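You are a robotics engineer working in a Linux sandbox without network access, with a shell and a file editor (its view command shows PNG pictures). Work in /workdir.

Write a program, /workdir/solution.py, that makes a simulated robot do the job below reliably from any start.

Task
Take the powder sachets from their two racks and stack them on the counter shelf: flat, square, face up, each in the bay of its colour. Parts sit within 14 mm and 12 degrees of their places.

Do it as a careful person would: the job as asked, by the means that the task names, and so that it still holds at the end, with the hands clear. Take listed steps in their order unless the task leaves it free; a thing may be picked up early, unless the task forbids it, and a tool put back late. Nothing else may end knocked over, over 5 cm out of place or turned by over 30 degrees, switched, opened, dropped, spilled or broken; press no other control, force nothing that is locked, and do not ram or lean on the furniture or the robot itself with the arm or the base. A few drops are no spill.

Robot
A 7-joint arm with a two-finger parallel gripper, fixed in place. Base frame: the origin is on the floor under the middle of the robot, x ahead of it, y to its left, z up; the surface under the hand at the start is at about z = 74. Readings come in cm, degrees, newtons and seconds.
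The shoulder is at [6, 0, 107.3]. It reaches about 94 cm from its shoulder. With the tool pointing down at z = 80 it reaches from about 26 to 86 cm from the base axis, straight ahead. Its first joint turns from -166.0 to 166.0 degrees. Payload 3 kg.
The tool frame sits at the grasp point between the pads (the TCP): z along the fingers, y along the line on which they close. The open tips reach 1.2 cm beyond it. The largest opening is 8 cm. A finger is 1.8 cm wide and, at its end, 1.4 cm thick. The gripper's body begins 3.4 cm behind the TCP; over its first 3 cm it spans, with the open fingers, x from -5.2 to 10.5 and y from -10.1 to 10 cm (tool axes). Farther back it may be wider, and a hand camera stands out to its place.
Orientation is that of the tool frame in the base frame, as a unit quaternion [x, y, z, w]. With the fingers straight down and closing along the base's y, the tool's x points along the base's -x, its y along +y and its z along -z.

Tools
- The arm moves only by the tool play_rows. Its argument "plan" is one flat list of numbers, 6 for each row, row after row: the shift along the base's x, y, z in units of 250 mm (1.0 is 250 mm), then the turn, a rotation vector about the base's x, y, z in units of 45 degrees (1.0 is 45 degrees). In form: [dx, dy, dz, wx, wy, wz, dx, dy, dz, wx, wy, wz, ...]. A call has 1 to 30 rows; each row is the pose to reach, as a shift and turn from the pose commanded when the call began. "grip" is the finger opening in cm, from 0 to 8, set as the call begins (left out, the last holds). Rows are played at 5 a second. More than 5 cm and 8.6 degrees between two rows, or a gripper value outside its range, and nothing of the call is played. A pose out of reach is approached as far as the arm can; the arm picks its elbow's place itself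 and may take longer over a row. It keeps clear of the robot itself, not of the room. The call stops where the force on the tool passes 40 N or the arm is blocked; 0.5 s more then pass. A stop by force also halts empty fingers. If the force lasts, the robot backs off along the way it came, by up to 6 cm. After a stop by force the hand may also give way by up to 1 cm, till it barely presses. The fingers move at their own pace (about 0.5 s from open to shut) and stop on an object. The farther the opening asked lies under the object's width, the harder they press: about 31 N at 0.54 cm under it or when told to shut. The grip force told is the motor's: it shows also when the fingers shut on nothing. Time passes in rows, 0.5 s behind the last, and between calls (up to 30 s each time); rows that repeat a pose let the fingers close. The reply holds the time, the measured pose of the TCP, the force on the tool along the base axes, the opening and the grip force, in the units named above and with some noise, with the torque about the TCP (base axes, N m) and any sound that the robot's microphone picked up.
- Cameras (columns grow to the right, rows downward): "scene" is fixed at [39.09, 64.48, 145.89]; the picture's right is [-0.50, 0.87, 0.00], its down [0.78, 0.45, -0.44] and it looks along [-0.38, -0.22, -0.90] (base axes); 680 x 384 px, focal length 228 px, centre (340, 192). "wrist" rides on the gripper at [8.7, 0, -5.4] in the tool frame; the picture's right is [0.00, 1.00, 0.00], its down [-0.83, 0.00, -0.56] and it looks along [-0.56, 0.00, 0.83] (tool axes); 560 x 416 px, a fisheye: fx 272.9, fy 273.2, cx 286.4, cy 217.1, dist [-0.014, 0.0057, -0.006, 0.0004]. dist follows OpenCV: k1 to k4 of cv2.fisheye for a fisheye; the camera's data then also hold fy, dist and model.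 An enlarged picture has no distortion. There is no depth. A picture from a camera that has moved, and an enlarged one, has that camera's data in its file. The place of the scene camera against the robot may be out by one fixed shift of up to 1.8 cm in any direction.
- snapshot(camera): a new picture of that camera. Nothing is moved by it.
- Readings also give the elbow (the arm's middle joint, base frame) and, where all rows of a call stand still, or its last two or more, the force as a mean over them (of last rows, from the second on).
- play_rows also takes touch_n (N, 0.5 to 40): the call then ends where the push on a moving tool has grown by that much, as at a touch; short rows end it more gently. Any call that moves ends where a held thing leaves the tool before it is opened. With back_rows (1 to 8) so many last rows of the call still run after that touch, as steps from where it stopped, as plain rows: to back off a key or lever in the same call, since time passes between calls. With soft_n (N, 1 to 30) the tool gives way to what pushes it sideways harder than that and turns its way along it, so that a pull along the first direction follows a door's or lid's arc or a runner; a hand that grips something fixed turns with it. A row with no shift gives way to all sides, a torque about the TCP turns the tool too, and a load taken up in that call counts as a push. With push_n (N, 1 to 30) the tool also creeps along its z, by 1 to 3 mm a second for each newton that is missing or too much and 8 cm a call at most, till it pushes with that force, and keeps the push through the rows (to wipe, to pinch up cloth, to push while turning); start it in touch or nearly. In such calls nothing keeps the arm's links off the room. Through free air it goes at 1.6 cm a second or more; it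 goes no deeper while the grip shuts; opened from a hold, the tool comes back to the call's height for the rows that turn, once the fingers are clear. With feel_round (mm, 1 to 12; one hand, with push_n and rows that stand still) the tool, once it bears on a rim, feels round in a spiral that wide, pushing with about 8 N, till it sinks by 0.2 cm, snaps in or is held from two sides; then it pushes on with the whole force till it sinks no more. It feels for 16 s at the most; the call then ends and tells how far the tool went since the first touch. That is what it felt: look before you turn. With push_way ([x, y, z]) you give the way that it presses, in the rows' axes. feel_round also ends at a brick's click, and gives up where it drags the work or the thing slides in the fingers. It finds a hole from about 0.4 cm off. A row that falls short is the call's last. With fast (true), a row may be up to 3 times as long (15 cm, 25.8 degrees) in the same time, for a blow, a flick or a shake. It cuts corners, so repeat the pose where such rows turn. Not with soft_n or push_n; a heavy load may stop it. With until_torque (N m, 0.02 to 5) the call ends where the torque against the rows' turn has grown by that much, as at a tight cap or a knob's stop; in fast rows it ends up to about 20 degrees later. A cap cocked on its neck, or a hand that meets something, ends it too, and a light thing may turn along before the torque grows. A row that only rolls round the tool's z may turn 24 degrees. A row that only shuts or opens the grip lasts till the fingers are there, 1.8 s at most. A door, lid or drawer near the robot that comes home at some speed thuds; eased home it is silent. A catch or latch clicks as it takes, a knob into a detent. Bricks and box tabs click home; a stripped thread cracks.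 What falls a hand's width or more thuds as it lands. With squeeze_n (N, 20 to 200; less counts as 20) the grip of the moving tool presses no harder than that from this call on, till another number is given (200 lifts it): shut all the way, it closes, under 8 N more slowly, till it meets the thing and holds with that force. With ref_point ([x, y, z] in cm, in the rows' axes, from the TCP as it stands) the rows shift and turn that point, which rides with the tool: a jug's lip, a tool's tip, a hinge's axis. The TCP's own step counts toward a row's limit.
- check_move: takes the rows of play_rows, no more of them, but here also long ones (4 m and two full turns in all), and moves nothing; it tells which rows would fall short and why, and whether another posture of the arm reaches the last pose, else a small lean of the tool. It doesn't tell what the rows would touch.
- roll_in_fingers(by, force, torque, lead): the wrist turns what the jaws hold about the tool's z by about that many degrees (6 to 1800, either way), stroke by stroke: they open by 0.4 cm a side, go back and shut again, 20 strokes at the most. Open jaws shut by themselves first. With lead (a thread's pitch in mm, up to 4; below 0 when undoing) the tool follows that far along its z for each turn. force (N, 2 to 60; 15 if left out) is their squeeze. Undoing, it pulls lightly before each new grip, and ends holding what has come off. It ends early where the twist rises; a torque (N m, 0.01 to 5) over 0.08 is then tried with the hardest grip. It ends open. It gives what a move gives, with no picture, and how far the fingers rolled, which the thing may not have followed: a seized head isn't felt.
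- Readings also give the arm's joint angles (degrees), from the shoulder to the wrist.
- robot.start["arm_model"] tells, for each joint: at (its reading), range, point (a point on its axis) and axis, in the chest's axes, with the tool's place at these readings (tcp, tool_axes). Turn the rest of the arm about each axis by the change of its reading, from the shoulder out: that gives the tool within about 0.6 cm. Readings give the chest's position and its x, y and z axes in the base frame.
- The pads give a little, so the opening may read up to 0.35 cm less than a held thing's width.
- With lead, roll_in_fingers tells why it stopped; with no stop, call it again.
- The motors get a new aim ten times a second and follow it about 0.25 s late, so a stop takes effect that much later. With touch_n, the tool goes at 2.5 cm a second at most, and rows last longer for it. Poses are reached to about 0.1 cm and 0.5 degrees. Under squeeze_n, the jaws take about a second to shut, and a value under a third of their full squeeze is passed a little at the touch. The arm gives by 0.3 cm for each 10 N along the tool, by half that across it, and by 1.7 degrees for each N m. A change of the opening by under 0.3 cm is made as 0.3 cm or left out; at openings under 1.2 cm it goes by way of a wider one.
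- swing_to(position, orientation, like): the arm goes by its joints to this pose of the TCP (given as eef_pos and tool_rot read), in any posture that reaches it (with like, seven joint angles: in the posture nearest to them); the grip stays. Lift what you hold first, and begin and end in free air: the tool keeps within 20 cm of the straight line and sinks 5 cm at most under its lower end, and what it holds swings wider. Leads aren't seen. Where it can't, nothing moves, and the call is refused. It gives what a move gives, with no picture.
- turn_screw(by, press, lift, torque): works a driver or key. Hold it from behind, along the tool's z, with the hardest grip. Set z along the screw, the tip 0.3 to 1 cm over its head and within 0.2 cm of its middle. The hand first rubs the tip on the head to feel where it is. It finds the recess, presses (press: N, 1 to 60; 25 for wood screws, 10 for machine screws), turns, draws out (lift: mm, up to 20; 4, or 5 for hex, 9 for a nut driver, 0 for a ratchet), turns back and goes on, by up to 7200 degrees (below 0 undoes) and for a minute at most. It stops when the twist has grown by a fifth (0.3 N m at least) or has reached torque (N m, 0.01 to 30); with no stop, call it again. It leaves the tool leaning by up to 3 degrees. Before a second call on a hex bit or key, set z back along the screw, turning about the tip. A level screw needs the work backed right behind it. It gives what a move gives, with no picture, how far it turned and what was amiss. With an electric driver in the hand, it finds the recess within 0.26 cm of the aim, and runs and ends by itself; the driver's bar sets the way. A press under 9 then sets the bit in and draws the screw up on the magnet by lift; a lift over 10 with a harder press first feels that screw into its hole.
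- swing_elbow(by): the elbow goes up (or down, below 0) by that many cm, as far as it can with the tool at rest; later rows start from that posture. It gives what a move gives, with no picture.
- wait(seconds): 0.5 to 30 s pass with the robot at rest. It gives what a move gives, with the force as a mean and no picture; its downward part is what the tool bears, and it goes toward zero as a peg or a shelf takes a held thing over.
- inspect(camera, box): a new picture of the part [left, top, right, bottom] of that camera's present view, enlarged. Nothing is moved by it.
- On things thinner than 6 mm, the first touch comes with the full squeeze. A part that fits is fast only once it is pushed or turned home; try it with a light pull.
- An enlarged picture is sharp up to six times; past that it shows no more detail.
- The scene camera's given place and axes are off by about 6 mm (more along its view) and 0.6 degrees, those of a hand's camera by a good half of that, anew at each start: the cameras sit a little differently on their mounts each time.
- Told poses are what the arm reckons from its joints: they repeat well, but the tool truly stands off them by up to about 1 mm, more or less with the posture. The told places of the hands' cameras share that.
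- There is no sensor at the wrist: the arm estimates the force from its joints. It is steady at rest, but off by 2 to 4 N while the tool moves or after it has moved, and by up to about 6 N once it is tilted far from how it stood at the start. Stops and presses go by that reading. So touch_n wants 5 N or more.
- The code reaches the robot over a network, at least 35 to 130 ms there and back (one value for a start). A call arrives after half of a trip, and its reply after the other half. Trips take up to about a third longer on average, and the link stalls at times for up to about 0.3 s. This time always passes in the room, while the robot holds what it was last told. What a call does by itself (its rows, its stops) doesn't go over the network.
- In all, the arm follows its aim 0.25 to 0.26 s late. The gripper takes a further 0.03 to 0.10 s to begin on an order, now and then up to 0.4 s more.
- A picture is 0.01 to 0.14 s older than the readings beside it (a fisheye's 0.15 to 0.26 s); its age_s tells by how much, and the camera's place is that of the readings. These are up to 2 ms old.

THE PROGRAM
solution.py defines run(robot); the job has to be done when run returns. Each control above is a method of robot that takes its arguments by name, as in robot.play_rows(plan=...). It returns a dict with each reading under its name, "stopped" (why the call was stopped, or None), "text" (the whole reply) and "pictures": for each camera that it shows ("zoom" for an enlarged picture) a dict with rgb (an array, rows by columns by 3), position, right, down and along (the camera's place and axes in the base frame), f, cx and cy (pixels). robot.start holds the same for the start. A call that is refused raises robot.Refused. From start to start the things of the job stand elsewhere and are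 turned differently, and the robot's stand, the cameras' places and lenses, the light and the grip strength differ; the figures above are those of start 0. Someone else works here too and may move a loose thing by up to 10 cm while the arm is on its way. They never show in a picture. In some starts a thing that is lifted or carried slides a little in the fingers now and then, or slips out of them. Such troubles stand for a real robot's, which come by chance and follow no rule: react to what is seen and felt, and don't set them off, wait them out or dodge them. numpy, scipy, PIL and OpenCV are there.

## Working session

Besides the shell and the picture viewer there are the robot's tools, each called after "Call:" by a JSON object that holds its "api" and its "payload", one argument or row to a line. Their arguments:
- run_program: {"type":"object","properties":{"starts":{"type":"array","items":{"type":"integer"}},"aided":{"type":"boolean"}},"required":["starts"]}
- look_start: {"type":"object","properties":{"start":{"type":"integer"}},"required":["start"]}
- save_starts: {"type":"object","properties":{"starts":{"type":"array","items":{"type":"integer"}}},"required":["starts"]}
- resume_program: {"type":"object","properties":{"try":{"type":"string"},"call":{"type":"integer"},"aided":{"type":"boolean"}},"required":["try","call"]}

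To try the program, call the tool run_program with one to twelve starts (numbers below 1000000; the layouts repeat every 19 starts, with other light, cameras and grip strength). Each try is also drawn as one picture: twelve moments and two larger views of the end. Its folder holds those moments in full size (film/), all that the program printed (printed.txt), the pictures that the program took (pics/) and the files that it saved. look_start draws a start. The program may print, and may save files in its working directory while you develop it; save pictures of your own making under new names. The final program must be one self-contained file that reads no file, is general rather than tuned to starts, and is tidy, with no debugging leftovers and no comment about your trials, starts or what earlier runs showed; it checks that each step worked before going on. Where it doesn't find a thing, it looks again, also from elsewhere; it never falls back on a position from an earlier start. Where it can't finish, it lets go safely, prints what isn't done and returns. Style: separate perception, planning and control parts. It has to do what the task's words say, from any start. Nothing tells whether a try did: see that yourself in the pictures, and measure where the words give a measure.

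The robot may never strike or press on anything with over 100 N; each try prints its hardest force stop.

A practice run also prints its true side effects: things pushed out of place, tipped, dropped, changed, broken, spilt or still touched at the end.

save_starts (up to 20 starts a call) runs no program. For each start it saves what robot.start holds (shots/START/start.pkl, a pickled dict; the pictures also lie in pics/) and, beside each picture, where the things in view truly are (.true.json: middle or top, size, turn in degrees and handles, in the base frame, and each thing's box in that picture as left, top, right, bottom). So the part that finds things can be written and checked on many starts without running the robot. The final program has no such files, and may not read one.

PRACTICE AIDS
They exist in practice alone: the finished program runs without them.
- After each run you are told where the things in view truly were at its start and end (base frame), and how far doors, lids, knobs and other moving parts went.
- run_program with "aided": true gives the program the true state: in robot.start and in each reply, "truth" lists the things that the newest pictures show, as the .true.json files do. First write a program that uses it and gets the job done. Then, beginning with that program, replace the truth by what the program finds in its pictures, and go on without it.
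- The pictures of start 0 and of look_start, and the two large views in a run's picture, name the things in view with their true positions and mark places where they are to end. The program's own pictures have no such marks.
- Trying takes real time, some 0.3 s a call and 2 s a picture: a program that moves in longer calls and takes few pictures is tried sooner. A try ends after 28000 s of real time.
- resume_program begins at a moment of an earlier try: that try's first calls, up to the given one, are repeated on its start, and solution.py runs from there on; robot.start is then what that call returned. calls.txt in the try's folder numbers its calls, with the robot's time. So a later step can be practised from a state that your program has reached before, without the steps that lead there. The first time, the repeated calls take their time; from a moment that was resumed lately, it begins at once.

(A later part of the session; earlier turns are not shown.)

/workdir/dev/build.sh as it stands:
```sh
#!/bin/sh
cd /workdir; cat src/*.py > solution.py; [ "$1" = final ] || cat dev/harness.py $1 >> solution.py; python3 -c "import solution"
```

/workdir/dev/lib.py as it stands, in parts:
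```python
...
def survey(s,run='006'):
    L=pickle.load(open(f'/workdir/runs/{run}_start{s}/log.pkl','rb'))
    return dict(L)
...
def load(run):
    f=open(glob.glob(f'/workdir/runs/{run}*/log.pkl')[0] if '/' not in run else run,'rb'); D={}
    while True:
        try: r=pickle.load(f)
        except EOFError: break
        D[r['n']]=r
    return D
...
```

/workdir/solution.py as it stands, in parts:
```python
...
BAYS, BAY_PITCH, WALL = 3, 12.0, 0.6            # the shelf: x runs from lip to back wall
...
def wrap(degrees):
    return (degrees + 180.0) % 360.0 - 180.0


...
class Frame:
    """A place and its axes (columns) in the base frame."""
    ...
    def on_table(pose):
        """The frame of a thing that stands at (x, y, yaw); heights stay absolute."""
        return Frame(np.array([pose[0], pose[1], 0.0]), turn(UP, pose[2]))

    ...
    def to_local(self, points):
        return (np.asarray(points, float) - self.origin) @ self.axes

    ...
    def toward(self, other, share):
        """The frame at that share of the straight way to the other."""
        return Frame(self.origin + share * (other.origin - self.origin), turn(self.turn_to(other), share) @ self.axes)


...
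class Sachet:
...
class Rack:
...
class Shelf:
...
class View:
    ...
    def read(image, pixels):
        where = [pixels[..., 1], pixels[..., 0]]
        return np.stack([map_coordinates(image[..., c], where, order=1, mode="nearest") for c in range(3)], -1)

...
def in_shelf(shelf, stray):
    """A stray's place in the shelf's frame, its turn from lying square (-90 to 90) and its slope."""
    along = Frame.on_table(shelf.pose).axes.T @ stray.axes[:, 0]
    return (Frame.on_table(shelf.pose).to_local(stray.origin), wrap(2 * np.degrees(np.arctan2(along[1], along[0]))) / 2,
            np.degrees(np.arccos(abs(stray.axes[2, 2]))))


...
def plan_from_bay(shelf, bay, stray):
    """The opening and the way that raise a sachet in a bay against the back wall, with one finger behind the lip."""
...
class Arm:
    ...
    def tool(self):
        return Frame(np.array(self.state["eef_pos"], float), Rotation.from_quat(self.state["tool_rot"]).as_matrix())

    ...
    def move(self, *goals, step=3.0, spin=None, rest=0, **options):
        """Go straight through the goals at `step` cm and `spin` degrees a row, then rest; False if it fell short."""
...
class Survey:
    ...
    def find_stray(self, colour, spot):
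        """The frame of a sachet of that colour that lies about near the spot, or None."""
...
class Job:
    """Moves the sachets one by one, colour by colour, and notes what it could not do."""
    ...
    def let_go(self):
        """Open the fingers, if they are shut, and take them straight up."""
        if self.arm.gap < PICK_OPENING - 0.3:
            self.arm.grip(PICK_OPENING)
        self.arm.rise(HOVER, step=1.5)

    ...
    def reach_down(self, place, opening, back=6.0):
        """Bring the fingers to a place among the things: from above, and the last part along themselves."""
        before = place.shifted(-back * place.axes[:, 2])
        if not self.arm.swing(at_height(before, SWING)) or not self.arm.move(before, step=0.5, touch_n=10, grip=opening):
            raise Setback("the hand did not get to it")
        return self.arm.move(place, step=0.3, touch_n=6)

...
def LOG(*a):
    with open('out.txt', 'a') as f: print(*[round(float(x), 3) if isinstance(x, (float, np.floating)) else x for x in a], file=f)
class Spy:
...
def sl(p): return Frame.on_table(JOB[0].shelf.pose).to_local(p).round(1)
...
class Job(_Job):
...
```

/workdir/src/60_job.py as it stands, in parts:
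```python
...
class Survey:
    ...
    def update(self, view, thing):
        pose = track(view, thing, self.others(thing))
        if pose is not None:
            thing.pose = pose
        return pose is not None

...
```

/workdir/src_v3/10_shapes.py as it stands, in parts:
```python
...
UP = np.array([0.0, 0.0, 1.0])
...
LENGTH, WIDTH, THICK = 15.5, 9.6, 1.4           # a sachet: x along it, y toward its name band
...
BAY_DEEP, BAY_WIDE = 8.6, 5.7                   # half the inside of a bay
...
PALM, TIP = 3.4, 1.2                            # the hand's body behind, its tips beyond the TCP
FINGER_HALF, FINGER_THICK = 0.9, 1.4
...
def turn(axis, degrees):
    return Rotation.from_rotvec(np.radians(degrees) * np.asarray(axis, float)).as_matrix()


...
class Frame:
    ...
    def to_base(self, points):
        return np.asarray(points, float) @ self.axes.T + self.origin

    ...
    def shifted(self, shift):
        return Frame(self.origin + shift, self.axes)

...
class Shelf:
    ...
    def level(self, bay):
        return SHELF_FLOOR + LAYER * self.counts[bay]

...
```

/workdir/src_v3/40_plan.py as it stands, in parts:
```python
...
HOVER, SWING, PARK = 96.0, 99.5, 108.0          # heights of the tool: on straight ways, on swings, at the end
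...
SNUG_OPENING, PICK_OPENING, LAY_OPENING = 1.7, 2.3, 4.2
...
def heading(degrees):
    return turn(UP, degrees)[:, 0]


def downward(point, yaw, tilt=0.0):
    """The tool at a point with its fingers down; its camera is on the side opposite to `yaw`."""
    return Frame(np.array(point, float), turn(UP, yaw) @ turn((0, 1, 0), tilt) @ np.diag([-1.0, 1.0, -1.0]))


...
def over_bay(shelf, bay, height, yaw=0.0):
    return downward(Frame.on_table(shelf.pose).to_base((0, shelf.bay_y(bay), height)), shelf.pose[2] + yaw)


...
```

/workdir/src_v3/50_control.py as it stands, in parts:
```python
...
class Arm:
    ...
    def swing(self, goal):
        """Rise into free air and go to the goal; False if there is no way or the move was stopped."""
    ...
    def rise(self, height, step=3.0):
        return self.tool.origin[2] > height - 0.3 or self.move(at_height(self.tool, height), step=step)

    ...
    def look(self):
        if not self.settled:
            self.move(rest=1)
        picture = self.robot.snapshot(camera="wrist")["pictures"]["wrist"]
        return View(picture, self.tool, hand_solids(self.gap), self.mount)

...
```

Call:
{"api": "run_program", "payload": {
  "starts": [0,1,2,3,4,5],
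  "aided": true
}}

```text
start 0: the program ran to its end; ended at 641 s after 289 calls; force stops 0; side effects: none; picture: runs/022_start0/film.png
truly, at the start (base frame, cm): washing powder sachet middle [22.4, 51.4, 79.3], turned 135.0 degrees; washing powder sachet middle [24.9, 53.8, 79.3], turned 135.0 degrees; washing powder sachet middle [27.4, 56.3, 79.3], turned 135.0 degrees; washing powder sachet middle [30.0, 58.7, 79.3], turned 135.0 degrees; washing powder sachet middle [32.5, 61.1, 79.3], turned 135.0 degrees; washing powder sachet middle [35.0, 63.6, 79.3], turned 135.0 degrees; washing powder sachet middle [37.5, 66.0, 79.3], turned 135.0 degrees; washing powder sachet middle [40.0, 68.4, 79.3], turned 135.0 degrees; washing powder sachet middle [42.5, 70.9, 79.3], turned 135.0 degrees; washing powder sachet middle [62.6, 5.5, 79.3], turned 0.0 degrees; washing powder sachet middle [65.3, 7.8, 79.3], turned 0.0 degrees; washing powder sachet middle [67.9, 10.1, 79.3], turned 0.0 degrees; washing powder sachet middle [70.6, 12.4, 79.3], turned 0.0 degrees; washing powder sachet middle [73.2, 14.7, 79.3], turned 0.0 degrees; washing powder sachet middle [75.9, 16.9, 79.3], turned 0.0 degrees; washing powder sachet middle [78.5, 19.2, 79.3], turned 0.0 degrees
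truly, at the end (base frame, cm): washing powder sachet middle [40.4, 40.6, 78.4], turned -44.0 degrees; washing powder sachet middle [24.9, 53.8, 79.3], turned -74.0 degrees; washing powder sachet middle [27.4, 56.3, 79.3], turned -74.0 degrees; washing powder sachet middle [30.0, 58.7, 79.3], turned -74.0 degrees; washing powder sachet middle [40.2, 40.6, 77.0], turned -43.0 degrees; washing powder sachet middle [35.0, 63.6, 79.3], turned -74.0 degrees; washing powder sachet middle [40.2, 40.8, 75.5], turned -44.0 degrees; washing powder sachet middle [40.0, 68.4, 79.3], turned -74.0 degrees; washing powder sachet middle [42.5, 70.9, 79.3], turned -74.0 degrees; washing powder sachet middle [60.3, 3.5, 79.3], turned 112.0 degrees; washing powder sachet middle [63.1, 5.9, 79.3], turned 115.0 degrees; washing powder sachet middle [65.7, 8.2, 79.3], turned 115.0 degrees; washing powder sachet middle [68.4, 10.5, 79.3], turned 115.0 degrees; washing powder sachet middle [71.0, 12.8, 79.3], turned 115.0 degrees; washing powder sachet middle [73.7, 15.1, 79.3], turned 115.0 degrees; washing powder sachet middle [76.3, 17.4, 79.3], turned 115.0 degrees
Not done: d: it fell and could not be taken up

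start 1: the program ran to its end; ended at 663 s after 293 calls; force stops 0; side effects: none; picture: runs/022_start1/film.png
truly, at the start (base frame, cm): washing powder sachet middle [0.5, 47.7, 79.3], turned -45.0 degrees; washing powder sachet middle [2.9, 50.3, 79.3], turned -45.0 degrees; washing powder sachet middle [5.3, 52.8, 79.3], turned -45.0 degrees; washing powder sachet middle [7.7, 55.3, 79.3], turned -45.0 degrees; washing powder sachet middle [10.1, 57.8, 79.3], turned -45.0 degrees; washing powder sachet middle [12.6, 60.4, 79.3], turned -45.0 degrees; washing powder sachet middle [15.0, 62.9, 79.3], turned -45.0 degrees; washing powder sachet middle [17.4, 65.4, 79.3], turned -45.0 degrees; washing powder sachet middle [19.8, 67.9, 79.3], turned -45.0 degrees; washing powder sachet middle [53.3, 12.8, 79.3], turned 0.0 degrees; washing powder sachet middle [55.6, 15.4, 79.3], turned 0.0 degrees; washing powder sachet middle [57.9, 18.0, 79.3], turned 0.0 degrees; washing powder sachet middle [60.3, 20.6, 79.3], turned 0.0 degrees; washing powder sachet middle [62.6, 23.2, 79.3], turned 0.0 degrees; washing powder sachet middle [64.9, 25.8, 79.3], turned 0.0 degrees; washing powder sachet middle [67.3, 28.4, 79.3], turned 0.0 degrees
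truly, at the end (base frame, cm): washing powder sachet middle [27.2, 46.6, 78.4], turned -44.0 degrees; washing powder sachet middle [2.8, 50.2, 79.3], turned -78.0 degrees; washing powder sachet middle [5.3, 52.7, 79.3], turned -78.0 degrees; washing powder sachet middle [7.7, 55.3, 79.3], turned -78.0 degrees; washing powder sachet middle [27.3, 46.8, 77.0], turned -44.0 degrees; washing powder sachet middle [12.5, 60.3, 79.3], turned -78.0 degrees; washing powder sachet middle [17.4, 65.4, 79.3], turned -78.0 degrees; washing powder sachet middle [19.8, 67.9, 79.3], turned -78.0 degrees; washing powder sachet middle [53.3, 12.7, 79.3], turned 53.0 degrees; washing powder sachet middle [55.6, 15.4, 79.3], turned 53.0 degrees; washing powder sachet middle [57.9, 18.0, 79.3], turned 67.0 degrees; washing powder sachet middle [36.3, 39.3, 75.5], turned 135.0 degrees; washing powder sachet middle [62.6, 23.2, 79.3], turned 53.0 degrees; washing powder sachet middle [64.9, 25.8, 79.3], turned 53.0 degrees; washing powder sachet middle [67.2, 28.4, 79.3], turned 53.0 degrees; washing powder sachet middle [69.6, 31.0, 79.3], turned 53.0 degrees
Not done: d: it fell and could not be taken up

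start 2: the program ran to its end; ended at 526 s after 253 calls; force stops 0; side effects: none; picture: runs/022_start2/film.png
truly, at the start (base frame, cm): washing powder sachet middle [14.2, 49.4, 79.3], turned -45.0 degrees; washing powder sachet middle [17.1, 51.4, 79.3], turned -45.0 degrees; washing powder sachet middle [20.0, 53.4, 79.3], turned -45.0 degrees; washing powder sachet middle [22.8, 55.4, 79.3], turned -45.0 degrees; washing powder sachet middle [25.7, 57.4, 79.3], turned -45.0 degrees; washing powder sachet middle [28.6, 59.4, 79.3], turned -45.0 degrees; washing powder sachet middle [31.4, 61.4, 79.3], turned -45.0 degrees; washing powder sachet middle [34.3, 63.4, 79.3], turned -45.0 degrees; washing powder sachet middle [37.2, 65.4, 79.3], turned -45.0 degrees; washing powder sachet middle [64.4, 0.6, 79.3], turned 0.0 degrees; washing powder sachet middle [66.7, 3.3, 79.3], turned 0.0 degrees; washing powder sachet middle [68.9, 5.9, 79.3], turned 0.0 degrees; washing powder sachet middle [71.2, 8.6, 79.3], turned 0.0 degrees; washing powder sachet middle [73.5, 11.3, 79.3], turned 0.0 degrees; washing powder sachet middle [75.7, 13.9, 79.3], turned 0.0 degrees; washing powder sachet middle [78.0, 16.6, 79.3], turned 0.0 degrees
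truly, at the end (base frame, cm): washing powder sachet middle [40.1, 40.6, 78.4], turned -45.0 degrees; washing powder sachet middle [17.1, 51.4, 79.3], turned -26.0 degrees; washing powder sachet middle [20.0, 53.4, 79.3], turned -26.0 degrees; washing powder sachet middle [22.8, 55.4, 79.3], turned -26.0 degrees; washing powder sachet middle [40.2, 40.6, 77.0], turned -45.0 degrees; washing powder sachet middle [28.6, 59.4, 79.3], turned -26.0 degrees; washing powder sachet middle [39.9, 40.4, 75.5], turned -45.0 degrees; washing powder sachet middle [34.3, 63.4, 79.3], turned -26.0 degrees; washing powder sachet middle [37.2, 65.4, 79.3], turned -26.0 degrees; washing powder sachet middle [63.8, -0.2, 79.3], turned 101.0 degrees; washing powder sachet middle [66.1, 2.6, 79.3], turned 106.0 degrees; washing powder sachet middle [68.4, 5.2, 79.3], turned 106.0 degrees; washing powder sachet middle [70.6, 7.9, 79.3], turned 106.0 degrees; washing powder sachet middle [72.9, 10.6, 79.3], turned 106.0 degrees; washing powder sachet middle [75.2, 13.2, 79.3], turned 106.0 degrees; washing powder sachet middle [77.5, 15.9, 79.3], turned 106.0 degrees
Not done: d: it fell and could not be taken up

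start 3: the program ran to its end; ended at 318 s after 177 calls; force stops 0; side effects: none; picture: runs/022_start3/film.png
truly, at the start (base frame, cm): washing powder sachet middle [4.7, 50.7, 79.3], turned 135.0 degrees; washing powder sachet middle [6.4, 53.7, 79.3], turned 135.0 degrees; washing powder sachet middle [8.2, 56.7, 79.3], turned 135.0 degrees; washing powder sachet middle [9.9, 59.8, 79.3], turned 135.0 degrees; washing powder sachet middle [11.7, 62.8, 79.3], turned 135.0 degrees; washing powder sachet middle [13.4, 65.9, 79.3], turned 135.0 degrees; washing powder sachet middle [15.1, 68.9, 79.3], turned 135.0 degrees; washing powder sachet middle [16.9, 71.9, 79.3], turned 135.0 degrees; washing powder sachet middle [18.6, 75.0, 79.3], turned 135.0 degrees; washing powder sachet middle [48.8, 3.2, 79.3], turned 135.0 degrees; washing powder sachet middle [51.1, 5.8, 79.3], turned 135.0 degrees; washing powder sachet middle [53.4, 8.4, 79.3], turned 135.0 degrees; washing powder sachet middle [55.7, 11.0, 79.3], turned 135.0 degrees; washing powder sachet middle [58.1, 13.6, 79.3], turned 135.0 degrees; washing powder sachet middle [60.4, 16.2, 79.3], turned 135.0 degrees; washing powder sachet middle [62.7, 18.8, 79.3], turned 135.0 degrees
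truly, at the end (base frame, cm): washing powder sachet middle [19.8, 27.1, 74.7], turned 148.0 degrees; washing powder sachet middle [6.4, 53.7, 79.3], turned 108.0 degrees; washing powder sachet middle [8.2, 56.7, 79.3], turned 140.0 degrees; washing powder sachet middle [9.9, 59.8, 79.3], turned -180.0 degrees; washing powder sachet middle [26.1, 47.5, 77.0], turned -45.0 degrees; washing powder sachet middle [13.4, 65.8, 79.3], turned -164.0 degrees; washing powder sachet middle [25.4, 47.2, 75.5], turned -45.0 degrees; washing powder sachet middle [16.9, 71.9, 79.3], turned -143.0 degrees; washing powder sachet middle [18.6, 75.0, 79.3], turned -143.0 degrees; washing powder sachet middle [48.8, 3.2, 79.3], turned 135.0 degrees; washing powder sachet middle [51.1, 5.8, 79.3], turned 135.0 degrees; washing powder sachet middle [53.4, 8.4, 79.3], turned 135.0 degrees; washing powder sachet middle [55.7, 11.0, 79.3], turned 135.0 degrees; washing powder sachet middle [58.1, 13.6, 79.3], turned 135.0 degrees; washing powder sachet middle [60.4, 16.2, 79.3], turned 135.0 degrees; washing powder sachet middle [62.7, 18.8, 79.3], turned 135.0 degrees
Not done: d: the hand did not get to it

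start 4: the program ran to its end; ended at 444 s after 203 calls; force stops 0; side effects: none; picture: runs/022_start4/film.png
truly, at the start (base frame, cm): washing powder sachet middle [35.9, 40.2, 79.3], turned -90.0 degrees; washing powder sachet middle [39.4, 39.7, 79.3], turned -90.0 degrees; washing powder sachet middle [42.8, 39.3, 79.3], turned -90.0 degrees; washing powder sachet middle [46.3, 38.9, 79.3], turned -90.0 degrees; washing powder sachet middle [49.8, 38.5, 79.3], turned -90.0 degrees; washing powder sachet middle [53.3, 38.0, 79.3], turned -90.0 degrees; washing powder sachet middle [56.7, 37.6, 79.3], turned -90.0 degrees; washing powder sachet middle [60.2, 37.2, 79.3], turned -90.0 degrees; washing powder sachet middle [63.7, 36.7, 79.3], turned -90.0 degrees; washing powder sachet middle [37.6, -25.3, 79.3], turned 0.0 degrees; washing powder sachet middle [41.0, -26.2, 79.3], turned 0.0 degrees; washing powder sachet middle [44.4, -27.1, 79.3], turned 0.0 degrees; washing powder sachet middle [47.7, -28.0, 79.3], turned 0.0 degrees; washing powder sachet middle [51.1, -28.9, 79.3], turned 0.0 degrees; washing powder sachet middle [54.5, -29.8, 79.3], turned 0.0 degrees; washing powder sachet middle [57.9, -30.7, 79.3], turned 0.0 degrees
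truly, at the end (base frame, cm): washing powder sachet middle [36.0, 40.2, 79.3], turned -6.0 degrees; washing powder sachet middle [39.5, 39.7, 79.3], turned -6.0 degrees; washing powder sachet middle [43.0, 39.3, 79.3], turned -6.0 degrees; washing powder sachet middle [46.4, 38.9, 79.3], turned -6.0 degrees; washing powder sachet middle [54.3, 15.3, 77.0], turned 87.0 degrees; washing powder sachet middle [53.4, 38.0, 79.3], turned -6.0 degrees; washing powder sachet middle [53.6, 15.4, 75.5], turned -92.0 degrees; washing powder sachet middle [60.3, 37.2, 79.3], turned -6.0 degrees; washing powder sachet middle [63.8, 36.7, 79.3], turned -6.0 degrees; washing powder sachet middle [37.6, -25.3, 79.3], turned 0.0 degrees; washing powder sachet middle [41.0, -26.2, 79.3], turned 0.0 degrees; washing powder sachet middle [44.4, -27.1, 79.3], turned 0.0 degrees; washing powder sachet middle [47.7, -28.0, 79.3], turned 0.0 degrees; washing powder sachet middle [51.1, -28.9, 79.3], turned 0.0 degrees; washing powder sachet middle [54.5, -29.8, 79.3], turned 0.0 degrees; washing powder sachet middle [57.9, -30.7, 79.3], turned 0.0 degrees
Not done: d: it fell and could not be taken up

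start 5: the program ran to its end; ended at 685 s after 329 calls; force stops 0; side effects: none; picture: runs/022_start5/film.png
truly, at the start (base frame, cm): washing powder sachet middle [20.2, 61.3, 79.3], turned 0.0 degrees; washing powder sachet middle [22.5, 63.9, 79.3], turned 0.0 degrees; washing powder sachet middle [24.9, 66.5, 79.3], turned 0.0 degrees; washing powder sachet middle [27.3, 69.0, 79.3], turned 0.0 degrees; washing powder sachet middle [29.7, 71.6, 79.3], turned 0.0 degrees; washing powder sachet middle [32.1, 74.1, 79.3], turned 0.0 degrees; washing powder sachet middle [34.5, 76.7, 79.3], turned 0.0 degrees; washing powder sachet middle [36.9, 79.3, 79.3], turned 0.0 degrees; washing powder sachet middle [39.3, 81.8, 79.3], turned 0.0 degrees; washing powder sachet middle [58.9, 13.1, 79.3], turned 0.0 degrees; washing powder sachet middle [61.2, 15.7, 79.3], turned 0.0 degrees; washing powder sachet middle [63.6, 18.3, 79.3], turned 0.0 degrees; washing powder sachet middle [65.9, 20.9, 79.3], turned 0.0 degrees; washing powder sachet middle [68.2, 23.5, 79.3], turned 0.0 degrees; washing powder sachet middle [70.6, 26.1, 79.3], turned 0.0 degrees; washing powder sachet middle [72.9, 28.7, 79.3], turned 0.0 degrees
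truly, at the end (base frame, cm): washing powder sachet middle [40.1, 54.7, 78.4], turned -42.0 degrees; washing powder sachet middle [15.5, 56.4, 79.3], turned -131.0 degrees; washing powder sachet middle [17.9, 59.0, 79.3], turned -131.0 degrees; washing powder sachet middle [20.3, 61.5, 79.3], turned -131.0 degrees; washing powder sachet middle [39.8, 54.4, 77.0], turned -43.0 degrees; washing powder sachet middle [25.1, 66.7, 79.3], turned -131.0 degrees; washing powder sachet middle [29.9, 71.8, 79.3], turned -131.0 degrees; washing powder sachet middle [32.3, 74.4, 79.3], turned -131.0 degrees; washing powder sachet middle [58.9, 13.2, 79.3], turned 41.0 degrees; washing powder sachet middle [61.3, 15.8, 79.3], turned -130.0 degrees; washing powder sachet middle [63.7, 18.4, 79.3], turned -130.0 degrees; washing powder sachet middle [57.5, 39.4, 75.5], turned -43.0 degrees; washing powder sachet middle [68.4, 23.6, 79.3], turned -130.0 degrees; washing powder sachet middle [70.7, 26.2, 79.3], turned -130.0 degrees; washing powder sachet middle [73.1, 28.8, 79.3], turned -130.0 degrees; washing powder sachet middle [75.4, 31.4, 79.3], turned -130.0 degrees
Not done: d: the fingers met something on their way to it
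```

```bash
cd /workdir; cat > dev/res.sh <<'E'
#!/bin/sh
# rescue digest
for d in /workdir/runs/$1_start${2:-*}; do echo "== $d"; awk '/^DROP/{on=1} /^RESULT/{print; on=0} on' $d/out.txt | grep -E '^(DROP|RESULT|fit_stray|plan_pinch|stack_grown|!!|posture|stood)|   !!' | cut -c1-170; done
E
chmod +x dev/res.sh; dev/res.sh 022
```

```text
== /workdir/runs/022_start0
DROP f 0.761 g 1.7 [ 4.   0.4 96. ] call 111
fit_stray 4 0.337 [48.01 32.33 75.66] [ 0.01  0.06 75.66] 1.473 2.185 up
plan_pinch none
!! SETBACK it fell and could not be taken up
fit_stray 4 0.342 [48.7  32.88 75.65] [ 0.64 -0.01 75.65] 0.693 2.005 up
plan_pinch none
!! SETBACK it fell and could not be taken up
fit_stray 4 0.344 [48.93 33.08 75.57] [ 0.75 -0.06 75.57] -0.168 1.385 up
plan_pinch none
!! SETBACK it fell and could not be taken up
fit_stray 4 0.343 [49.1  33.25 75.58] [ 0.81 -0.03 75.58] 0.06 0.71 up
plan_pinch none
!! SETBACK it fell and could not be taken up
fit_stray 4 0.343 [49.14 33.3  75.63] [ 0.8  -0.02 75.63] -0.421 1.701 up
plan_pinch none
!! SETBACK the fingers met something on their way to it
fit_stray 4 0.342 [49.31 33.48 75.54] [ 0.74 -0.05 75.54] -0.084 0.628 up
plan_pinch none
!! SETBACK it fell and could not be taken up
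!! SETBACK it fell and could not be taken up
RESULT orange 3 it fell and could not be taken up
== /workdir/runs/022_start1
DROP f 1.028 g 1.7 [-0.1 10.2 96. ] call 122
fit_stray 4 0.231 [33.31 39.69 80.4 ] [-0.    0.53 80.4 ] 20.743 35.414 down
plan_pinch Hold(face=np.float64(1.0), span=9.6, depth=2.0, offset=np.float64(6.25)) 8.0 7.807 z [ 0.52 -0.06 -0.85] [ 4.5  3.6 83.8] [ 3.6 -0.9 88.3]
!! SETBACK it did not come up
fit_stray 4 0.223 [35.27 37.49 75.82] [ 0.04 -0.67 75.82] -0.284 4.762 down
plan_pinch none
!! SETBACK it fell and could not be taken up
fit_stray 4 0.23 [35.77 38.13 75.65] [ 0.64 -0.59 75.65] 2.009 2.435 down
plan_pinch none
!! SETBACK it fell and could not be taken up
fit_stray 4 0.225 [36.03 38.38 75.74] [ 0.66 -0.63 75.74] 1.453 3.083 down
plan_pinch none
!! SETBACK it fell and could not be taken up
fit_stray 4 0.225 [36.17 38.65 75.76] [ 0.6  -0.57 75.76] 1.164 6.734 down
plan_pinch none
!! SETBACK it fell and could not be taken up
fit_stray 4 0.236 [36.14 38.83 75.85] [ 0.45 -0.44 75.85] 1.097 4.942 down
plan_pinch none
!! SETBACK it fell and could not be taken up
!! SETBACK it fell and could not be taken up
RESULT orange 4 it fell and could not be taken up
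== /workdir/runs/022_start2
DROP f 0.74 g 1.7 [ 4.4 -0.8 96. ] call 114
fit_stray 4 0.339 [25.82 32.02 75.77] [-15.74  15.36  75.77] -57.458 8.833 up
fit_stray 4 0.439 [25.76 31.86 75.61] [-15.81  15.36  75.61] -56.878 9.016 up
plan_pinch none
!! SETBACK it fell and could not be taken up
fit_stray 4 0.353 [27.06 33.49 75.85] [-13.76  15.6   75.85] -78.934 14.061 up
plan_pinch none
!! SETBACK it fell and could not be taken up
fit_stray 4 0.342 [27.2  33.35 75.65] [-13.73  15.42  75.65] -79.071 15.398 up
plan_pinch Hold(face=np.float64(1.0), span=9.6, depth=0.2, offset=np.float64(4.6875)) 8.0 9.402 z [-0.35 -0.05 -0.94] [-12.7  20.3  77.8] [-15.9  19.6  83.3]
!! SETBACK it did not come up
fit_stray 4 0.428 [26.69 32.59 74.53] [-14.64  15.22  74.53] -86.189 1.584 up
plan_pinch none
!! SETBACK it fell and could not be taken up
fit_stray 4 0.428 [27.13 33.05 74.74] [-14.03  15.22  74.74] -89.596 0.327 up
plan_pinch none
!! SETBACK it fell and could not be taken up
fit_stray 4 0.423 [27.12 33.08 74.73] [-14.03  15.26  74.73] -89.911 1.645 up
plan_pinch none
!! SETBACK it fell and could not be taken up
!! SETBACK it fell and could not be taken up
RESULT orange 3 it fell and could not be taken up
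== /workdir/runs/022_start3
DROP f 0.875 g 1.7 [-1.5 12.4 96. ] call 81
fit_stray 4 0.179 [19.81 27.05 74.42] [-18.49   1.12  74.42] 12.526 2.952 down
fit_stray 4 0.264 [19.75 27.04 74.51] [-18.52   1.12  74.51] 13.347 1.623 down
plan_pinch none
posture !! NONE [14.6  18.64 99.5 ]
!! SETBACK the hand did not get to it
fit_stray 4 0.265 [19.7  27.07 74.46] [-18.53   1.16  74.46] 14.072 0.993 down
plan_pinch none
posture !! NONE [14.66 18.61 99.5 ]
!! SETBACK the hand did not get to it
fit_stray 4 0.263 [19.72 27.09 74.53] [-18.51   1.16  74.53] 13.975 1.196 down
plan_pinch none
posture !! NONE [14.65 18.64 99.5 ]
!! SETBACK the hand did not get to it
fit_stray 4 0.264 [19.67 27.04 74.39] [-18.55   1.16  74.39] 13.454 1.742 down
plan_pinch none
posture !! NONE [14.53 18.63 99.5 ]
!! SETBACK the hand did not get to it
fit_stray 4 0.264 [19.76 27.07 74.6 ] [-18.5    1.12  74.6 ] 13.548 1.82 down
plan_pinch none
posture !! NONE [14.63 18.66 99.5 ]
!! SETBACK the hand did not get to it
fit_stray 4 0.265 [19.73 27.11 74.44] [-18.49   1.18  74.44] 13.418 0.783 down
plan_pinch none
posture !! NONE [14.59 18.71 99.5 ]
!! SETBACK the hand did not get to it
!! SETBACK the hand did not get to it
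RESULT orange 2 the hand did not get to it
== /workdir/runs/022_start4
DROP f 0.861 g 1.7 [-0.3 13.6 96.1] call 65
fit_stray 4 0.107 [51.2  16.   76.98] [-0.69 11.96 76.98] 4.446 5.263 down
plan_pinch none
!! SETBACK it fell and could not be taken up
fit_stray 4 0.143 [52.92 15.24 76.85] [ 0.79 11.2  76.85] 0.474 4.017 down
plan_pinch none
!! SETBACK it fell and could not be taken up
fit_stray 4 0.148 [53.09 15.37 77.08] [ 0.69 11.34 77.08] 0.832 1.962 down
plan_pinch none
!! SETBACK it fell and could not be taken up
fit_stray 4 0.144 [53.5  15.36 76.83] [ 0.83 11.32 76.83] 1.024 1.172 down
plan_pinch none
!! SETBACK it fell and could not be taken up
fit_stray 4 0.147 [53.89 15.39 77.03] [ 0.9  11.35 77.03] 1.728 0.446 down
plan_pinch none
!! SETBACK it fell and could not be taken up
fit_stray 4 0.147 [54.09 15.3  76.8 ] [ 0.76 11.32 76.8 ] 2.336 1.143 down
plan_pinch none
!! SETBACK it fell and could not be taken up
!! SETBACK it fell and could not be taken up
RESULT orange 1 it fell and could not be taken up
== /workdir/runs/022_start5
DROP f 0.463 g 1.7 [ -2.6 -11.7  96. ] call 159
fit_stray 4 0.214 [55.67 38.02 75.96] [ -0.66 -11.49  75.96] -0.401 4.367 down
plan_pinch none
!! SETBACK the fingers met something on their way to it
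fit_stray 4 0.234 [56.51 38.48 75.64] [  0.26 -11.73  75.64] 0.281 4.371 down
plan_pinch none
!! SETBACK the fingers met something on their way to it
fit_stray 4 0.217 [57.01 39.12 75.52] [  0.79 -11.65  75.52] 0.591 2.481 down
plan_pinch none
!! SETBACK the fingers met something on their way to it
fit_stray 4 0.212 [57.12 39.12 75.56] [  0.78 -11.75  75.56] 1.226 0.463 down
plan_pinch none
!! SETBACK the fingers met something on their way to it
fit_stray 4 0.217 [57.13 39.32 75.61] [  0.74 -11.62  75.61] 0.722 0.536 down
plan_pinch none
!! SETBACK it fell and could not be taken up
fit_stray 4 0.213 [57.43 39.43 75.67] [  0.82 -11.78  75.67] 0.909 0.586 down
plan_pinch none
!! SETBACK the fingers met something on their way to it
!! SETBACK the fingers met something on their way to it
RESULT orange 4 the fingers met something on their way to it
```

```bash
cd /workdir; for s in 4 0; do awk '/^DROP/{on=1} on' runs/022_start$s/out.txt | grep -v -E 'pic$|best_fit|swing' | cut -c1-130 | head -32; echo; done; ls runs/022_start4/ runs/022_start4/film
```

```text
DROP f 0.861 g 1.7 [-0.3 13.6 96.1] call 65
   #66 play_ 92.2 [51.85, 14.29, 95.92] F [1.8, -0.7, 1.1] g 1.65 0.2 q [24, 1, -2, 134, -19, 52, -146]  heard: thud
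   #67 play_ 93.6 [51.84, 14.17, 95.93] F [1.0, -1.5, 0.8] g 2.26 0.1 q [24, 1, -2, 135, -19, 52, -146] 
      T owder sachet [51.3, 16.1, 77.0] 94.0 180 [76.2, 77.7]
      T owder sachet [52.1, 15.5, 75.5] -89.0 0 [74.8, 76.2]
fit_stray 4 0.107 [51.2  16.   76.98] [-0.69 11.96 76.98] 4.446 5.263 down
plan_pinch none
   #81 play_ 128.8 [39.74, 16.01, 84.67] F [1.5, -0.8, 2.1] g 2.26 0.0 q [25, 0, 1, 161, -1, 19, -64] 
   #83 play_ 134.2 [39.73, 16.0, 78.13] F [-0.7, -0.1, 3.5] g 2.26 0.0 q [25, 14, 0, 159, -2, 7, -63] 
   #84 play_ 140.8 [46.75, 15.98, 88.36] F [0.5, -0.9, 1.3] g 2.26 0.0 q [20, 2, 1, 149, 0, 29, -68] 
   #85 play_ 147.0 [58.09, 16.02, 92.69] F [0.4, -0.7, 1.5] g 2.26 0.0 q [18, 11, 0, 128, 0, 42, -72] 
   #86 play_ 148.3 [58.06, 15.98, 96.0] F [0.1, -0.9, 1.0] g 2.26 0.1 q [17, 8, 0, 126, 0, 46, -72] 
!! SETBACK it fell and could not be taken up
      T owder sachet [52.8, 15.5, 77.0] 90.0 180 [76.2, 77.7]
fit_stray 4 0.143 [52.92 15.24 76.85] [ 0.79 11.2  76.85] 0.474 4.017 down
plan_pinch none
   #100 play_ 181.0 [41.47, 15.27, 84.63] F [0.7, -1.5, 2.4] g 2.26 0.1 q [23, 2, 1, 159, 0, 20, -66] 
   #102 play_ 186.3 [41.42, 15.35, 78.19] F [0.6, -0.3, 1.8] g 2.26 0.1 q [23, 15, 0, 157, -1, 8, -65] 
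   #103 play_ 192.8 [48.11, 15.28, 89.27] F [0.0, -0.7, 0.8] g 2.26 0.1 q [18, 2, 2, 147, 1, 31, -70] 
   #104 play_ 198.4 [58.41, 15.18, 92.61] F [-1.1, -2.1, 1.3] g 2.26 0.1 q [16, 11, 1, 128, 0, 41, -74] 
   #105 play_ 199.7 [58.38, 15.16, 96.05] F [-0.8, -3.3, 0.3] g 2.26 0.0 q [15, 8, 1, 126, 0, 46, -74] 
!! SETBACK it fell and could not be taken up
      T owder sachet [52.5, 15.5, 75.5] -90.0 0 [74.8, 76.2]
fit_stray 4 0.148 [53.09 15.37 77.08] [ 0.69 11.34 77.08] 0.832 1.962 down
plan_pinch none
   #119 play_ 232.8 [41.65, 15.56, 84.71] F [0.0, -0.9, 2.9] g 2.26 0.1 q [23, 2, 0, 158, 0, 20, -66] 
   #121 play_ 238.1 [41.56, 15.52, 78.19] F [-0.9, -0.8, 2.4] g 2.26 0.0 q [23, 15, 0, 156, -1, 8, -66] 
   #122 play_ 244.6 [48.37, 15.42, 89.42] F [-0.6, -0.6, 1.8] g 2.26 0.0 q [21, 2, -1, 147, -1, 32, -68] 
   #123 play_ 250.2 [58.61, 15.22, 92.72] F [-0.1, 0.0, 1.4] g 2.26 0.1 q [18, 12, -2, 127, 0, 42, -73] 
   #124 play_ 251.5 [58.66, 15.3, 95.96] F [0.4, -1.1, 0.6] g 2.26 0.0 q [18, 8, -2, 126, 0, 46, -73] 
!! SETBACK it fell and could not be taken up
      T owder sachet [53.3, 15.5, 77.0] 89.0 180 [76.2, 77.7]

DROP f 0.761 g 1.7 [ 4.   0.4 96. ] call 111
   #112 play_ 180.4 [40.92, 39.34, 96.05] F [0.7, -1.5, -0.6] g 1.74 0.0 q [34, 6, 19, 128, -24, 50, 23] 
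   #113 play_ 181.8 [40.96, 39.36, 96.03] F [0.8, -1.2, -1.0] g 2.33 0.0 q [34, 6, 19, 128, -23, 50, 23] 
fit_stray 4 0.337 [48.01 32.33 75.66] [ 0.01  0.06 75.66] 1.473 2.185 up
plan_pinch none
   #127 play_ 214.0 [41.75, 26.13, 84.9] F [0.7, 0.3, 1.5] g 0.0 21.3 q [41, 10, 7, 150, 76, -2, -74] 
   #128 play_ 215.6 [41.76, 26.1, 82.47] F [0.5, -0.7, 0.0] g 0.0 22.2 q [42, 16, 6, 144, 99, -2, -97] 
   #129 play_ 220.6 [43.15, 27.4, 77.19] F [0.9, -1.1, 2.1] g 0.0 21.6 q [51, 28, -5, 133, 119, 2, -116] stopped in row 21: the fo
   #130 play_ 222.2 [43.9, 28.2, 77.25] F [-3.5, -5.6, 4.5] g 0.0 22.0 q [49, 28, -2, 132, 114, 0, -112] 
   #131 play_ 224.0 [44.1, 28.33, 94.89] F [1.9, -1.2, -0.4] g 0.0 21.7 q [61, -7, -25, 154, 1, 12, -11] 
   #136 play_ 236.2 [41.39, 25.69, 84.65] F [2.1, -0.5, -0.1] g 2.31 0.1 q [35, 8, 1, 149, 0, 23, -100] 
   #137 play_ 238.2 [41.39, 25.62, 82.69] F [1.2, -1.8, 0.4] g 2.31 0.0 q [35, 11, 0, 149, -1, 20, -99] 
   #138 play_ 242.7 [41.43, 25.72, 76.81] F [0.4, -1.9, 3.0] g 2.29 0.1 q [35, 22, 0, 147, -2, 11, -98] 
   #139 play_ 249.3 [46.09, 30.42, 88.72] F [0.8, -2.6, -1.5] g 2.31 0.1 q [33, 10, 4, 137, -1, 33, -98] 
   #140 play_ 254.3 [52.51, 36.92, 91.16] F [0.3, 0.1, -1.5] g 2.31 0.0 q [36, 20, 2, 118, -1, 43, -97] 
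   #141 play_ 255.9 [52.52, 36.88, 96.02] F [1.6, 0.3, -0.1] g 2.31 0.1 q [36, 15, 3, 116, 0, 49, -97] 
!! SETBACK it fell and could not be taken up
fit_stray 4 0.342 [48.7  32.88 75.65] [ 0.64 -0.01 75.65] 0.693 2.005 up
plan_pinch none
   #155 play_ 291.0 [42.09, 26.12, 84.93] F [1.8, -2.2, 0.3] g 0.0 24.7 q [43, 10, 4, 150, 75, -2, -73] 
   #156 play_ 292.5 [42.04, 26.14, 82.46] F [1.9, -2.3, 0.0] g 0.0 24.5 q [40, 16, 8, 143, 98, -3, -97] 
   #157 play_ 297.5 [43.45, 27.4, 77.17] F [1.8, -1.5, 1.3] g 0.0 24.8 q [49, 28, -3, 133, 118, 2, -117] stopped in row 21: the fo
   #158 play_ 298.7 [43.84, 27.79, 77.22] F [-2.0, -5.2, 4.0] g 0.0 24.2 q [48, 28, -2, 132, 116, 1, -114] 
   #159 play_ 300.5 [43.93, 27.96, 94.94] F [1.0, -1.7, 0.5] g 0.0 24.5 q [55, -7, -18, 155, 5, 12, -15] 
   #164 play_ 312.7 [41.74, 25.71, 84.67] F [2.0, -0.7, -2.3] g 2.31 0.1 q [35, 8, 1, 149, 0, 23, -100] 
   #165 play_ 314.1 [41.73, 25.69, 82.67] F [1.9, -2.0, -1.1] g 2.31 0.1 q [35, 11, 1, 149, 0, 20, -100] 
   #166 play_ 318.8 [41.68, 25.76, 76.81] F [1.2, -2.4, 2.7] g 2.27 0.0 q [34, 22, 1, 146, -2, 12, -98] 
   #167 play_ 325.3 [46.29, 30.45, 88.69] F [2.2, -2.5, 0.5] g 2.31 0.1 q [34, 10, 4, 136, -1, 34, -98] 
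   #168 play_ 330.3 [52.73, 36.95, 91.12] F [1.9, -1.0, -0.4] g 2.31 0.1 q [38, 20, 1, 117, 0, 43, -97] 
   #169 play_ 331.9 [52.69, 36.99, 96.06] F [1.2, -0.5, -2.0] g 2.31 0.1 q [37, 15, 1, 116, 0, 49, -97] 
!! SETBACK it fell and could not be taken up
fit_stray 4 0.344 [48.93 33.08 75.57] [ 0.75 -0.06 75.57] -0.168 1.385 up

runs/022_start4/:
calls.txt
film
film.png
log.pkl
out.txt
pics
printed.txt
solution.py

runs/022_start4/film:
00_0s.png
01_24s.png
02_47s.png
03_67s.png
04_89s.png
05_122s.png
06_157s.png
07_198s.png
08_260s.png
09_312s.png
10_388s.png
11_444s.png
```

```bash
cd /workdir; cat > dev/mkres.py <<'E'
# usage: mkres.py RUN_startS CALL body.py  -> builds solution.py that restores the survey state as of that call
exec(open('/workdir/dev/lib.py').read())
import subprocess
run,call,body=sys.argv[1],int(sys.argv[2]),sys.argv[3]
D=load(f'/workdir/runs/{run}/log.pkl'); r=D[max(n for n in D if n<=call)]
s=int(run.split('start')[1]); import os
st=pickle.load(open(f'/workdir/shots/{s if os.path.exists(f"/workdir/shots/{s}") else s%19}/start.pkl','rb'))
nxt=D[min([n for n in D if n>call] or [max(D)])]
L=lambda x:np.asarray(x).tolist()
txt=f'''
MODEL = {dict(arm_model=st['arm_model'], **{'chest position':st['chest position']})!r}
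def restore(robot):
    robot.start = dict(robot.start, **MODEL); robot.n = {call}
    job = Job(robot); job.arm.mount = np.array({L(r['mount'])})
    job.survey.shelf = Shelf(np.array({L(r['shelf']['pose'])}), {r['shelf']['colours']}, {nxt['shelf']['counts']})
    job.survey.racks = [Rack(np.array(p), 1 - 2 * i, [y and Sachet(*y) for y in sl_]) for i, (p, sl_) in enumerate({[(L(x['pose']),x['slots']) for x in nxt['racks']]})]
    return job
def T(job, tag='', cam='scene'):
    o = job.arm.robot.r.snapshot(camera=cam); F = Frame.on_table(job.shelf.pose); out = []
    job.arm.robot.n += 1
    cv2.imwrite(f't{{job.arm.robot.n}}.png', np.asarray(o['pictures'][cam]['rgb'], np.uint8)[:, :, ::-1])
    for t in o.get('truth', []):
        c = F.to_local(t['centre'])
        if abs(c[1]) < 22 and 'rack' not in t['name'] and ('sachet' in t['name'] or 'shelf' in t['name']): out.append(f"{{t['name'][-5:]}} {{c.round(2)}} y{{wrap(t['yaw']-job.shelf.pose[2]-90):.0f}} t{{t.get('tilt')}}")
    LOG('TT', tag, sl(job.arm.tool.origin), 'F', (np.array(job.arm.state['force']) @ F.axes).round(1), ' | '.join(out))
def run(robot):
    experiment(restore(Spy(robot)))
'''
open('/tmp/res_head.py','w').write(txt+open(body).read())
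subprocess.run(['/workdir/dev/build.sh','/tmp/res_head.py'])
E
cat > dev/y1.py <<'E'
def experiment(job):
    arm, shelf = job.arm, job.shelf
    job.let_go()
    stray = job.survey.find_stray('orange', arm.tool.origin)
    (x, y, z), _, _ = in_shelf(shelf, stray); bay = int(round(1 - y / BAY_PITCH))
    opening, path = plan_from_bay(shelf, bay, stray)
    T(job, 'before')
    job.reach_down(path[0], opening); T(job, 'down')
    arm.move(path[1], step=0.5, rest=2); T(job, 'pushed')
    for p in path[2:8]:
        for f in (0.5, 1):
            arm.move(arm.tool.toward(p, f), step=0.3, rest=2); T(job)
E
python3 dev/mkres.py 022_start4 67 dev/y1.py; head -3 runs/022_start4/calls.txt; sed -n 66,69p runs/022_start4/calls.txt | cut -c1-150
```

```text
1 2.2 s swing_to
2 2.9 s play_rows
3 3.0 s snapshot
66 92.2 s play_rows
67 93.6 s play_rows
68 100.3 s swing_to
69 101.1 s play_rows
```

Call:
{"api": "resume_program", "payload": {
  "try": "022_start4",
  "call": 67,
  "aided": true
}}

```text
start 4: the program ran to its end; ended at 156 s after 44 calls; force stops 0; side effects: none; picture: runs/023_start4/film.png
truly, at the start (base frame, cm): washing powder sachet middle [35.9, 40.2, 79.3], turned -90.0 degrees; washing powder sachet middle [39.4, 39.7, 79.3], turned -90.0 degrees; washing powder sachet middle [42.8, 39.3, 79.3], turned -90.0 degrees; washing powder sachet middle [46.3, 38.9, 79.3], turned -90.0 degrees; washing powder sachet middle [49.8, 38.5, 79.3], turned -90.0 degrees; washing powder sachet middle [53.3, 38.0, 79.3], turned -90.0 degrees; washing powder sachet middle [56.7, 37.6, 79.3], turned -90.0 degrees; washing powder sachet middle [60.2, 37.2, 79.3], turned -90.0 degrees; washing powder sachet middle [63.7, 36.7, 79.3], turned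 -90.0 degrees; washing powder sachet middle [37.6, -25.3, 79.3], turned 0.0 degrees; washing powder sachet middle [41.0, -26.2, 79.3], turned 0.0 degrees; washing powder sachet middle [44.4, -27.1, 79.3], turned 0.0 degrees; washing powder sachet middle [47.7, -28.0, 79.3], turned 0.0 degrees; washing powder sachet middle [51.1, -28.9, 79.3], turned 0.0 degrees; washing powder sachet middle [54.5, -29.8, 79.3], turned 0.0 degrees; washing powder sachet middle [57.9, -30.7, 79.3], turned 0.0 degrees
truly, at the end (base frame, cm): washing powder sachet middle [36.0, 40.2, 79.3], turned -6.0 degrees; washing powder sachet middle [39.5, 39.7, 79.3], turned -6.0 degrees; washing powder sachet middle [43.0, 39.3, 79.3], turned -6.0 degrees; washing powder sachet middle [46.4, 38.9, 79.3], turned -6.0 degrees; washing powder sachet middle [52.8, 15.5, 77.0], turned 90.0 degrees; washing powder sachet middle [53.4, 38.0, 79.3], turned -6.0 degrees; washing powder sachet middle [52.3, 15.5, 75.5], turned -90.0 degrees; washing powder sachet middle [60.3, 37.2, 79.3], turned -6.0 degrees; washing powder sachet middle [63.8, 36.7, 79.3], turned -6.0 degrees; washing powder sachet middle [37.6, -25.3, 79.3], turned 0.0 degrees; washing powder sachet middle [41.0, -26.2, 79.3], turned 0.0 degrees; washing powder sachet middle [44.4, -27.1, 79.3], turned 0.0 degrees; washing powder sachet middle [47.7, -28.0, 79.3], turned 0.0 degrees; washing powder sachet middle [51.1, -28.9, 79.3], turned 0.0 degrees; washing powder sachet middle [54.5, -29.8, 79.3], turned 0.0 degrees; washing powder sachet middle [57.9, -30.7, 79.3], turned 0.0 degrees
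```

```bash
cd /workdir; grep -E '^TT|fit_stray' runs/023_start4/out.txt | cut -c1-220; ls runs/023_start4; grep -E '^calibrate|best_fit the shelf' runs/022_start4/out.txt | cut -c1-100 | tail -12
```

```text
fit_stray 4 0.11 [51.27 15.92 77.07] [-0.61 11.87 77.07] 4.439 5.062 down
TT before [  4.   10.1 103. ] F [ 0.4 -2.3  1.6] achet [-0.58 12.06 77.  ] y4 t180 | achet [ 0.22 11.45 75.5 ] y-179 t0
TT down [-12.1  11.9  78.2] F [-0.1 -1.1  3. ] achet [-0.58 12.06 77.  ] y4 t180 | achet [ 0.22 11.45 75.5 ] y-179 t0
TT pushed [-9.5 11.8 78.2] F [ 0.9 -1.2  1.7] achet [ 0.72 11.45 77.  ] y-0 t180 | achet [ 0.22 11.45 75.5 ] y-179 t0
TT  [-9.2 11.9 78.1] F [-2.1 -0.2  1.4] achet [ 0.92 11.45 77.  ] y-0 t180 | achet [ 0.32 11.45 75.5 ] y-179 t0
TT  [-9.2 11.8 78.2] F [-2.2 -0.5  1. ] achet [ 0.92 11.45 77.  ] y-0 t180 | achet [ 0.32 11.45 75.5 ] y-179 t0
TT  [-9.1 11.9 79.1] F [-0.  -0.9  0.4] achet [ 1.02 11.45 77.2 ] y-0 t177 | achet [ 0.42 11.45 75.5 ] y180 t0
TT  [-9.1 11.9 80.2] F [ 0.7 -0.4  1.6] achet [ 0.92 11.45 77.  ] y-0 t180 | achet [ 0.42 11.45 75.5 ] y180 t0
TT  [-8.9 11.9 81.1] F [-0.3 -0.3  1.6] achet [ 0.92 11.45 77.  ] y-0 t180 | achet [ 0.42 11.45 75.5 ] y180 t0
TT  [-8.7 11.9 82.1] F [-0.3 -0.4  1.6] achet [ 0.92 11.45 77.  ] y-0 t180 | achet [ 0.42 11.45 75.5 ] y180 t0
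TT  [-8.3 11.9 83. ] F [-0.6 -0.4  1.6] achet [ 0.92 11.45 77.  ] y-0 t180 | achet [ 0.42 11.45 75.5 ] y180 t0
TT  [-8.1 11.9 84. ] F [ 1.  -0.5  0.8] achet [ 0.92 11.45 77.  ] y-0 t180 | achet [ 0.42 11.45 75.5 ] y180 t0
TT  [-7.6 11.9 84.9] F [0.4 0.1 1.3] achet [ 0.92 11.45 77.  ] y-0 t180 | achet [ 0.42 11.45 75.5 ] y180 t0
TT  [-7.2 11.9 85.6] F [ 1.2 -1.1  1.4] achet [ 0.92 11.45 77.  ] y-0 t180 | achet [ 0.42 11.45 75.5 ] y180 t0
TT  [-6.7 11.9 86.5] F [-0.8 -1.8  0.4] achet [ 0.92 11.45 77.  ] y-0 t180 | achet [ 0.42 11.45 75.5 ] y180 t0
TT  [-6.1 11.9 87.2] F [-0.5 -0.6  1.2] achet [ 0.92 11.45 77.  ] y-0 t180 | achet [ 0.42 11.45 75.5 ] y180 t0
calls.txt
film
film.png
log.pkl
out.txt
pics
printed.txt
solution.py
t101.png
t103.png
t105.png
t107.png
t109.png
t111.png
t80.png
t85.png
t87.png
t89.png
t91.png
t93.png
t95.png
t97.png
t99.png
best_fit the shelf 0.923 [51.87  4.07 -0.05] [ 0.   -0.06 -0.04]
best_fit the shelf 0.859 [51.9   4.05  0.09] [ 0.03 -0.02  0.14]
best_fit the shelf 0.859 [52.07  4.05 -0.34] [ 0.16  0.   -0.43]
best_fit the shelf 0.852 [52.23  4.04 -0.81] [ 0.17 -0.01 -0.47]
best_fit the shelf 0.854 [52.42  4.06 -1.24] [ 0.19  0.02 -0.43]
best_fit the shelf 0.849 [52.64  4.06 -1.76] [ 0.21  0.   -0.52]
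best_fit the shelf 0.86 [52.89  4.02 -2.24] [ 0.25 -0.04 -0.48]
best_fit the shelf 0.868 [53.12  4.01 -2.74] [ 0.22 -0.01 -0.5 ]
best_fit the shelf 0.877 [53.11  4.   -2.72] [-0.   -0.01  0.01]
best_fit the shelf 0.953 [53.08  4.02 -2.7 ] [-0.03  0.02  0.02]
best_fit the shelf 0.856 [53.08  4.01 -2.71] [ 0.   -0.01 -0.  ]
best_fit the shelf 0.869 [53.1   4.   -2.74] [ 0.01 -0.01 -0.03]
```

```bash
cd /workdir; cat > dev/y2.py <<'E'
def true_stray(job):
    o = job.arm.robot.r.snapshot(camera='wrist'); job.arm.robot.n += 1; F = Frame.on_table(job.shelf.pose)
    c = [t for t in o['truth'] if 'sachet' in t['name'] and 'rack' not in t['name'] and abs(F.to_local(t['centre'])[1]) < 21]
    t = max(c, key=lambda t: t['centre'][2])
    return Frame(np.array(t['centre']), turn(UP, t['yaw'] + 90))
def raising(shelf, yaw, lead, y, wall, level, span, tip, rate0, rate1, top=90):
    path = []
    for a in np.r_[0:12:3, 12:top + .1:6]:
        angle = np.radians(a); arc = span * angle
        s = 0.15 + rate0 * min(arc, 2.5) + rate1 * (np.clip(arc, 2.5, span * np.radians(50)) - 2.5)
        r = span - 0.25 * np.clip((a - 35) / 25, 0, 1)
        x = wall + s - r * np.cos(angle) - (THICK - tip) * np.sin(angle)
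        z = level + r * np.sin(angle) + tip * np.cos(angle)
        path.append(downward(Frame.on_table(shelf.pose).to_base((x - lead, y, z + TIP)), shelf.pose[2] + yaw))
    return path
def experiment(job):
    arm, shelf = job.arm, job.shelf
    job.let_go()
    for tip, r0, r1, top in ((0.3, .2, .06, 24), (0.3, .1, .03, 24), (-0.9, .2, .0, 24), (-0.9, .1, .0, 24), (0.3, .2, .08, 90)):
        job.arm.swing(over_bay(shelf, 0, SWING)); job.survey.update(arm.look(), shelf)
        stray = true_stray(job)
        (x, y, z), _, _ = in_shelf(shelf, stray)
        lead = PICK_OPENING / 2 + FINGER_THICK + 0.16 * (THICK - tip) * 0
        path = raising(shelf, 90, lead, y, BAY_DEEP, shelf.level(0), LENGTH, tip, r0, r1, top)
        LOG('TT ------', tip, r0, r1, top)
        if x < 0.7:
            o, p = plan_from_bay(shelf, 0, stray); job.reach_down(p[0], o); arm.move(p[1], step=.5); arm.rise(90)
        job.reach_down(path[0].shifted(-0.4 * heading(shelf.pose[2])), PICK_OPENING); T(job, 'down')
        arm.move(*path, step=1.0); T(job, 'up')
        arm.move(rest=10); T(job, 'wait')
        if top < 90: arm.move(arm.tool.shifted(-2 * heading(shelf.pose[2]) - 2 * UP), step=.5)
        arm.rise(HOVER); T(job, 'end')
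E
python3 dev/mkres.py 022_start4 67 dev/y2.py
```

```text
(no output)
```

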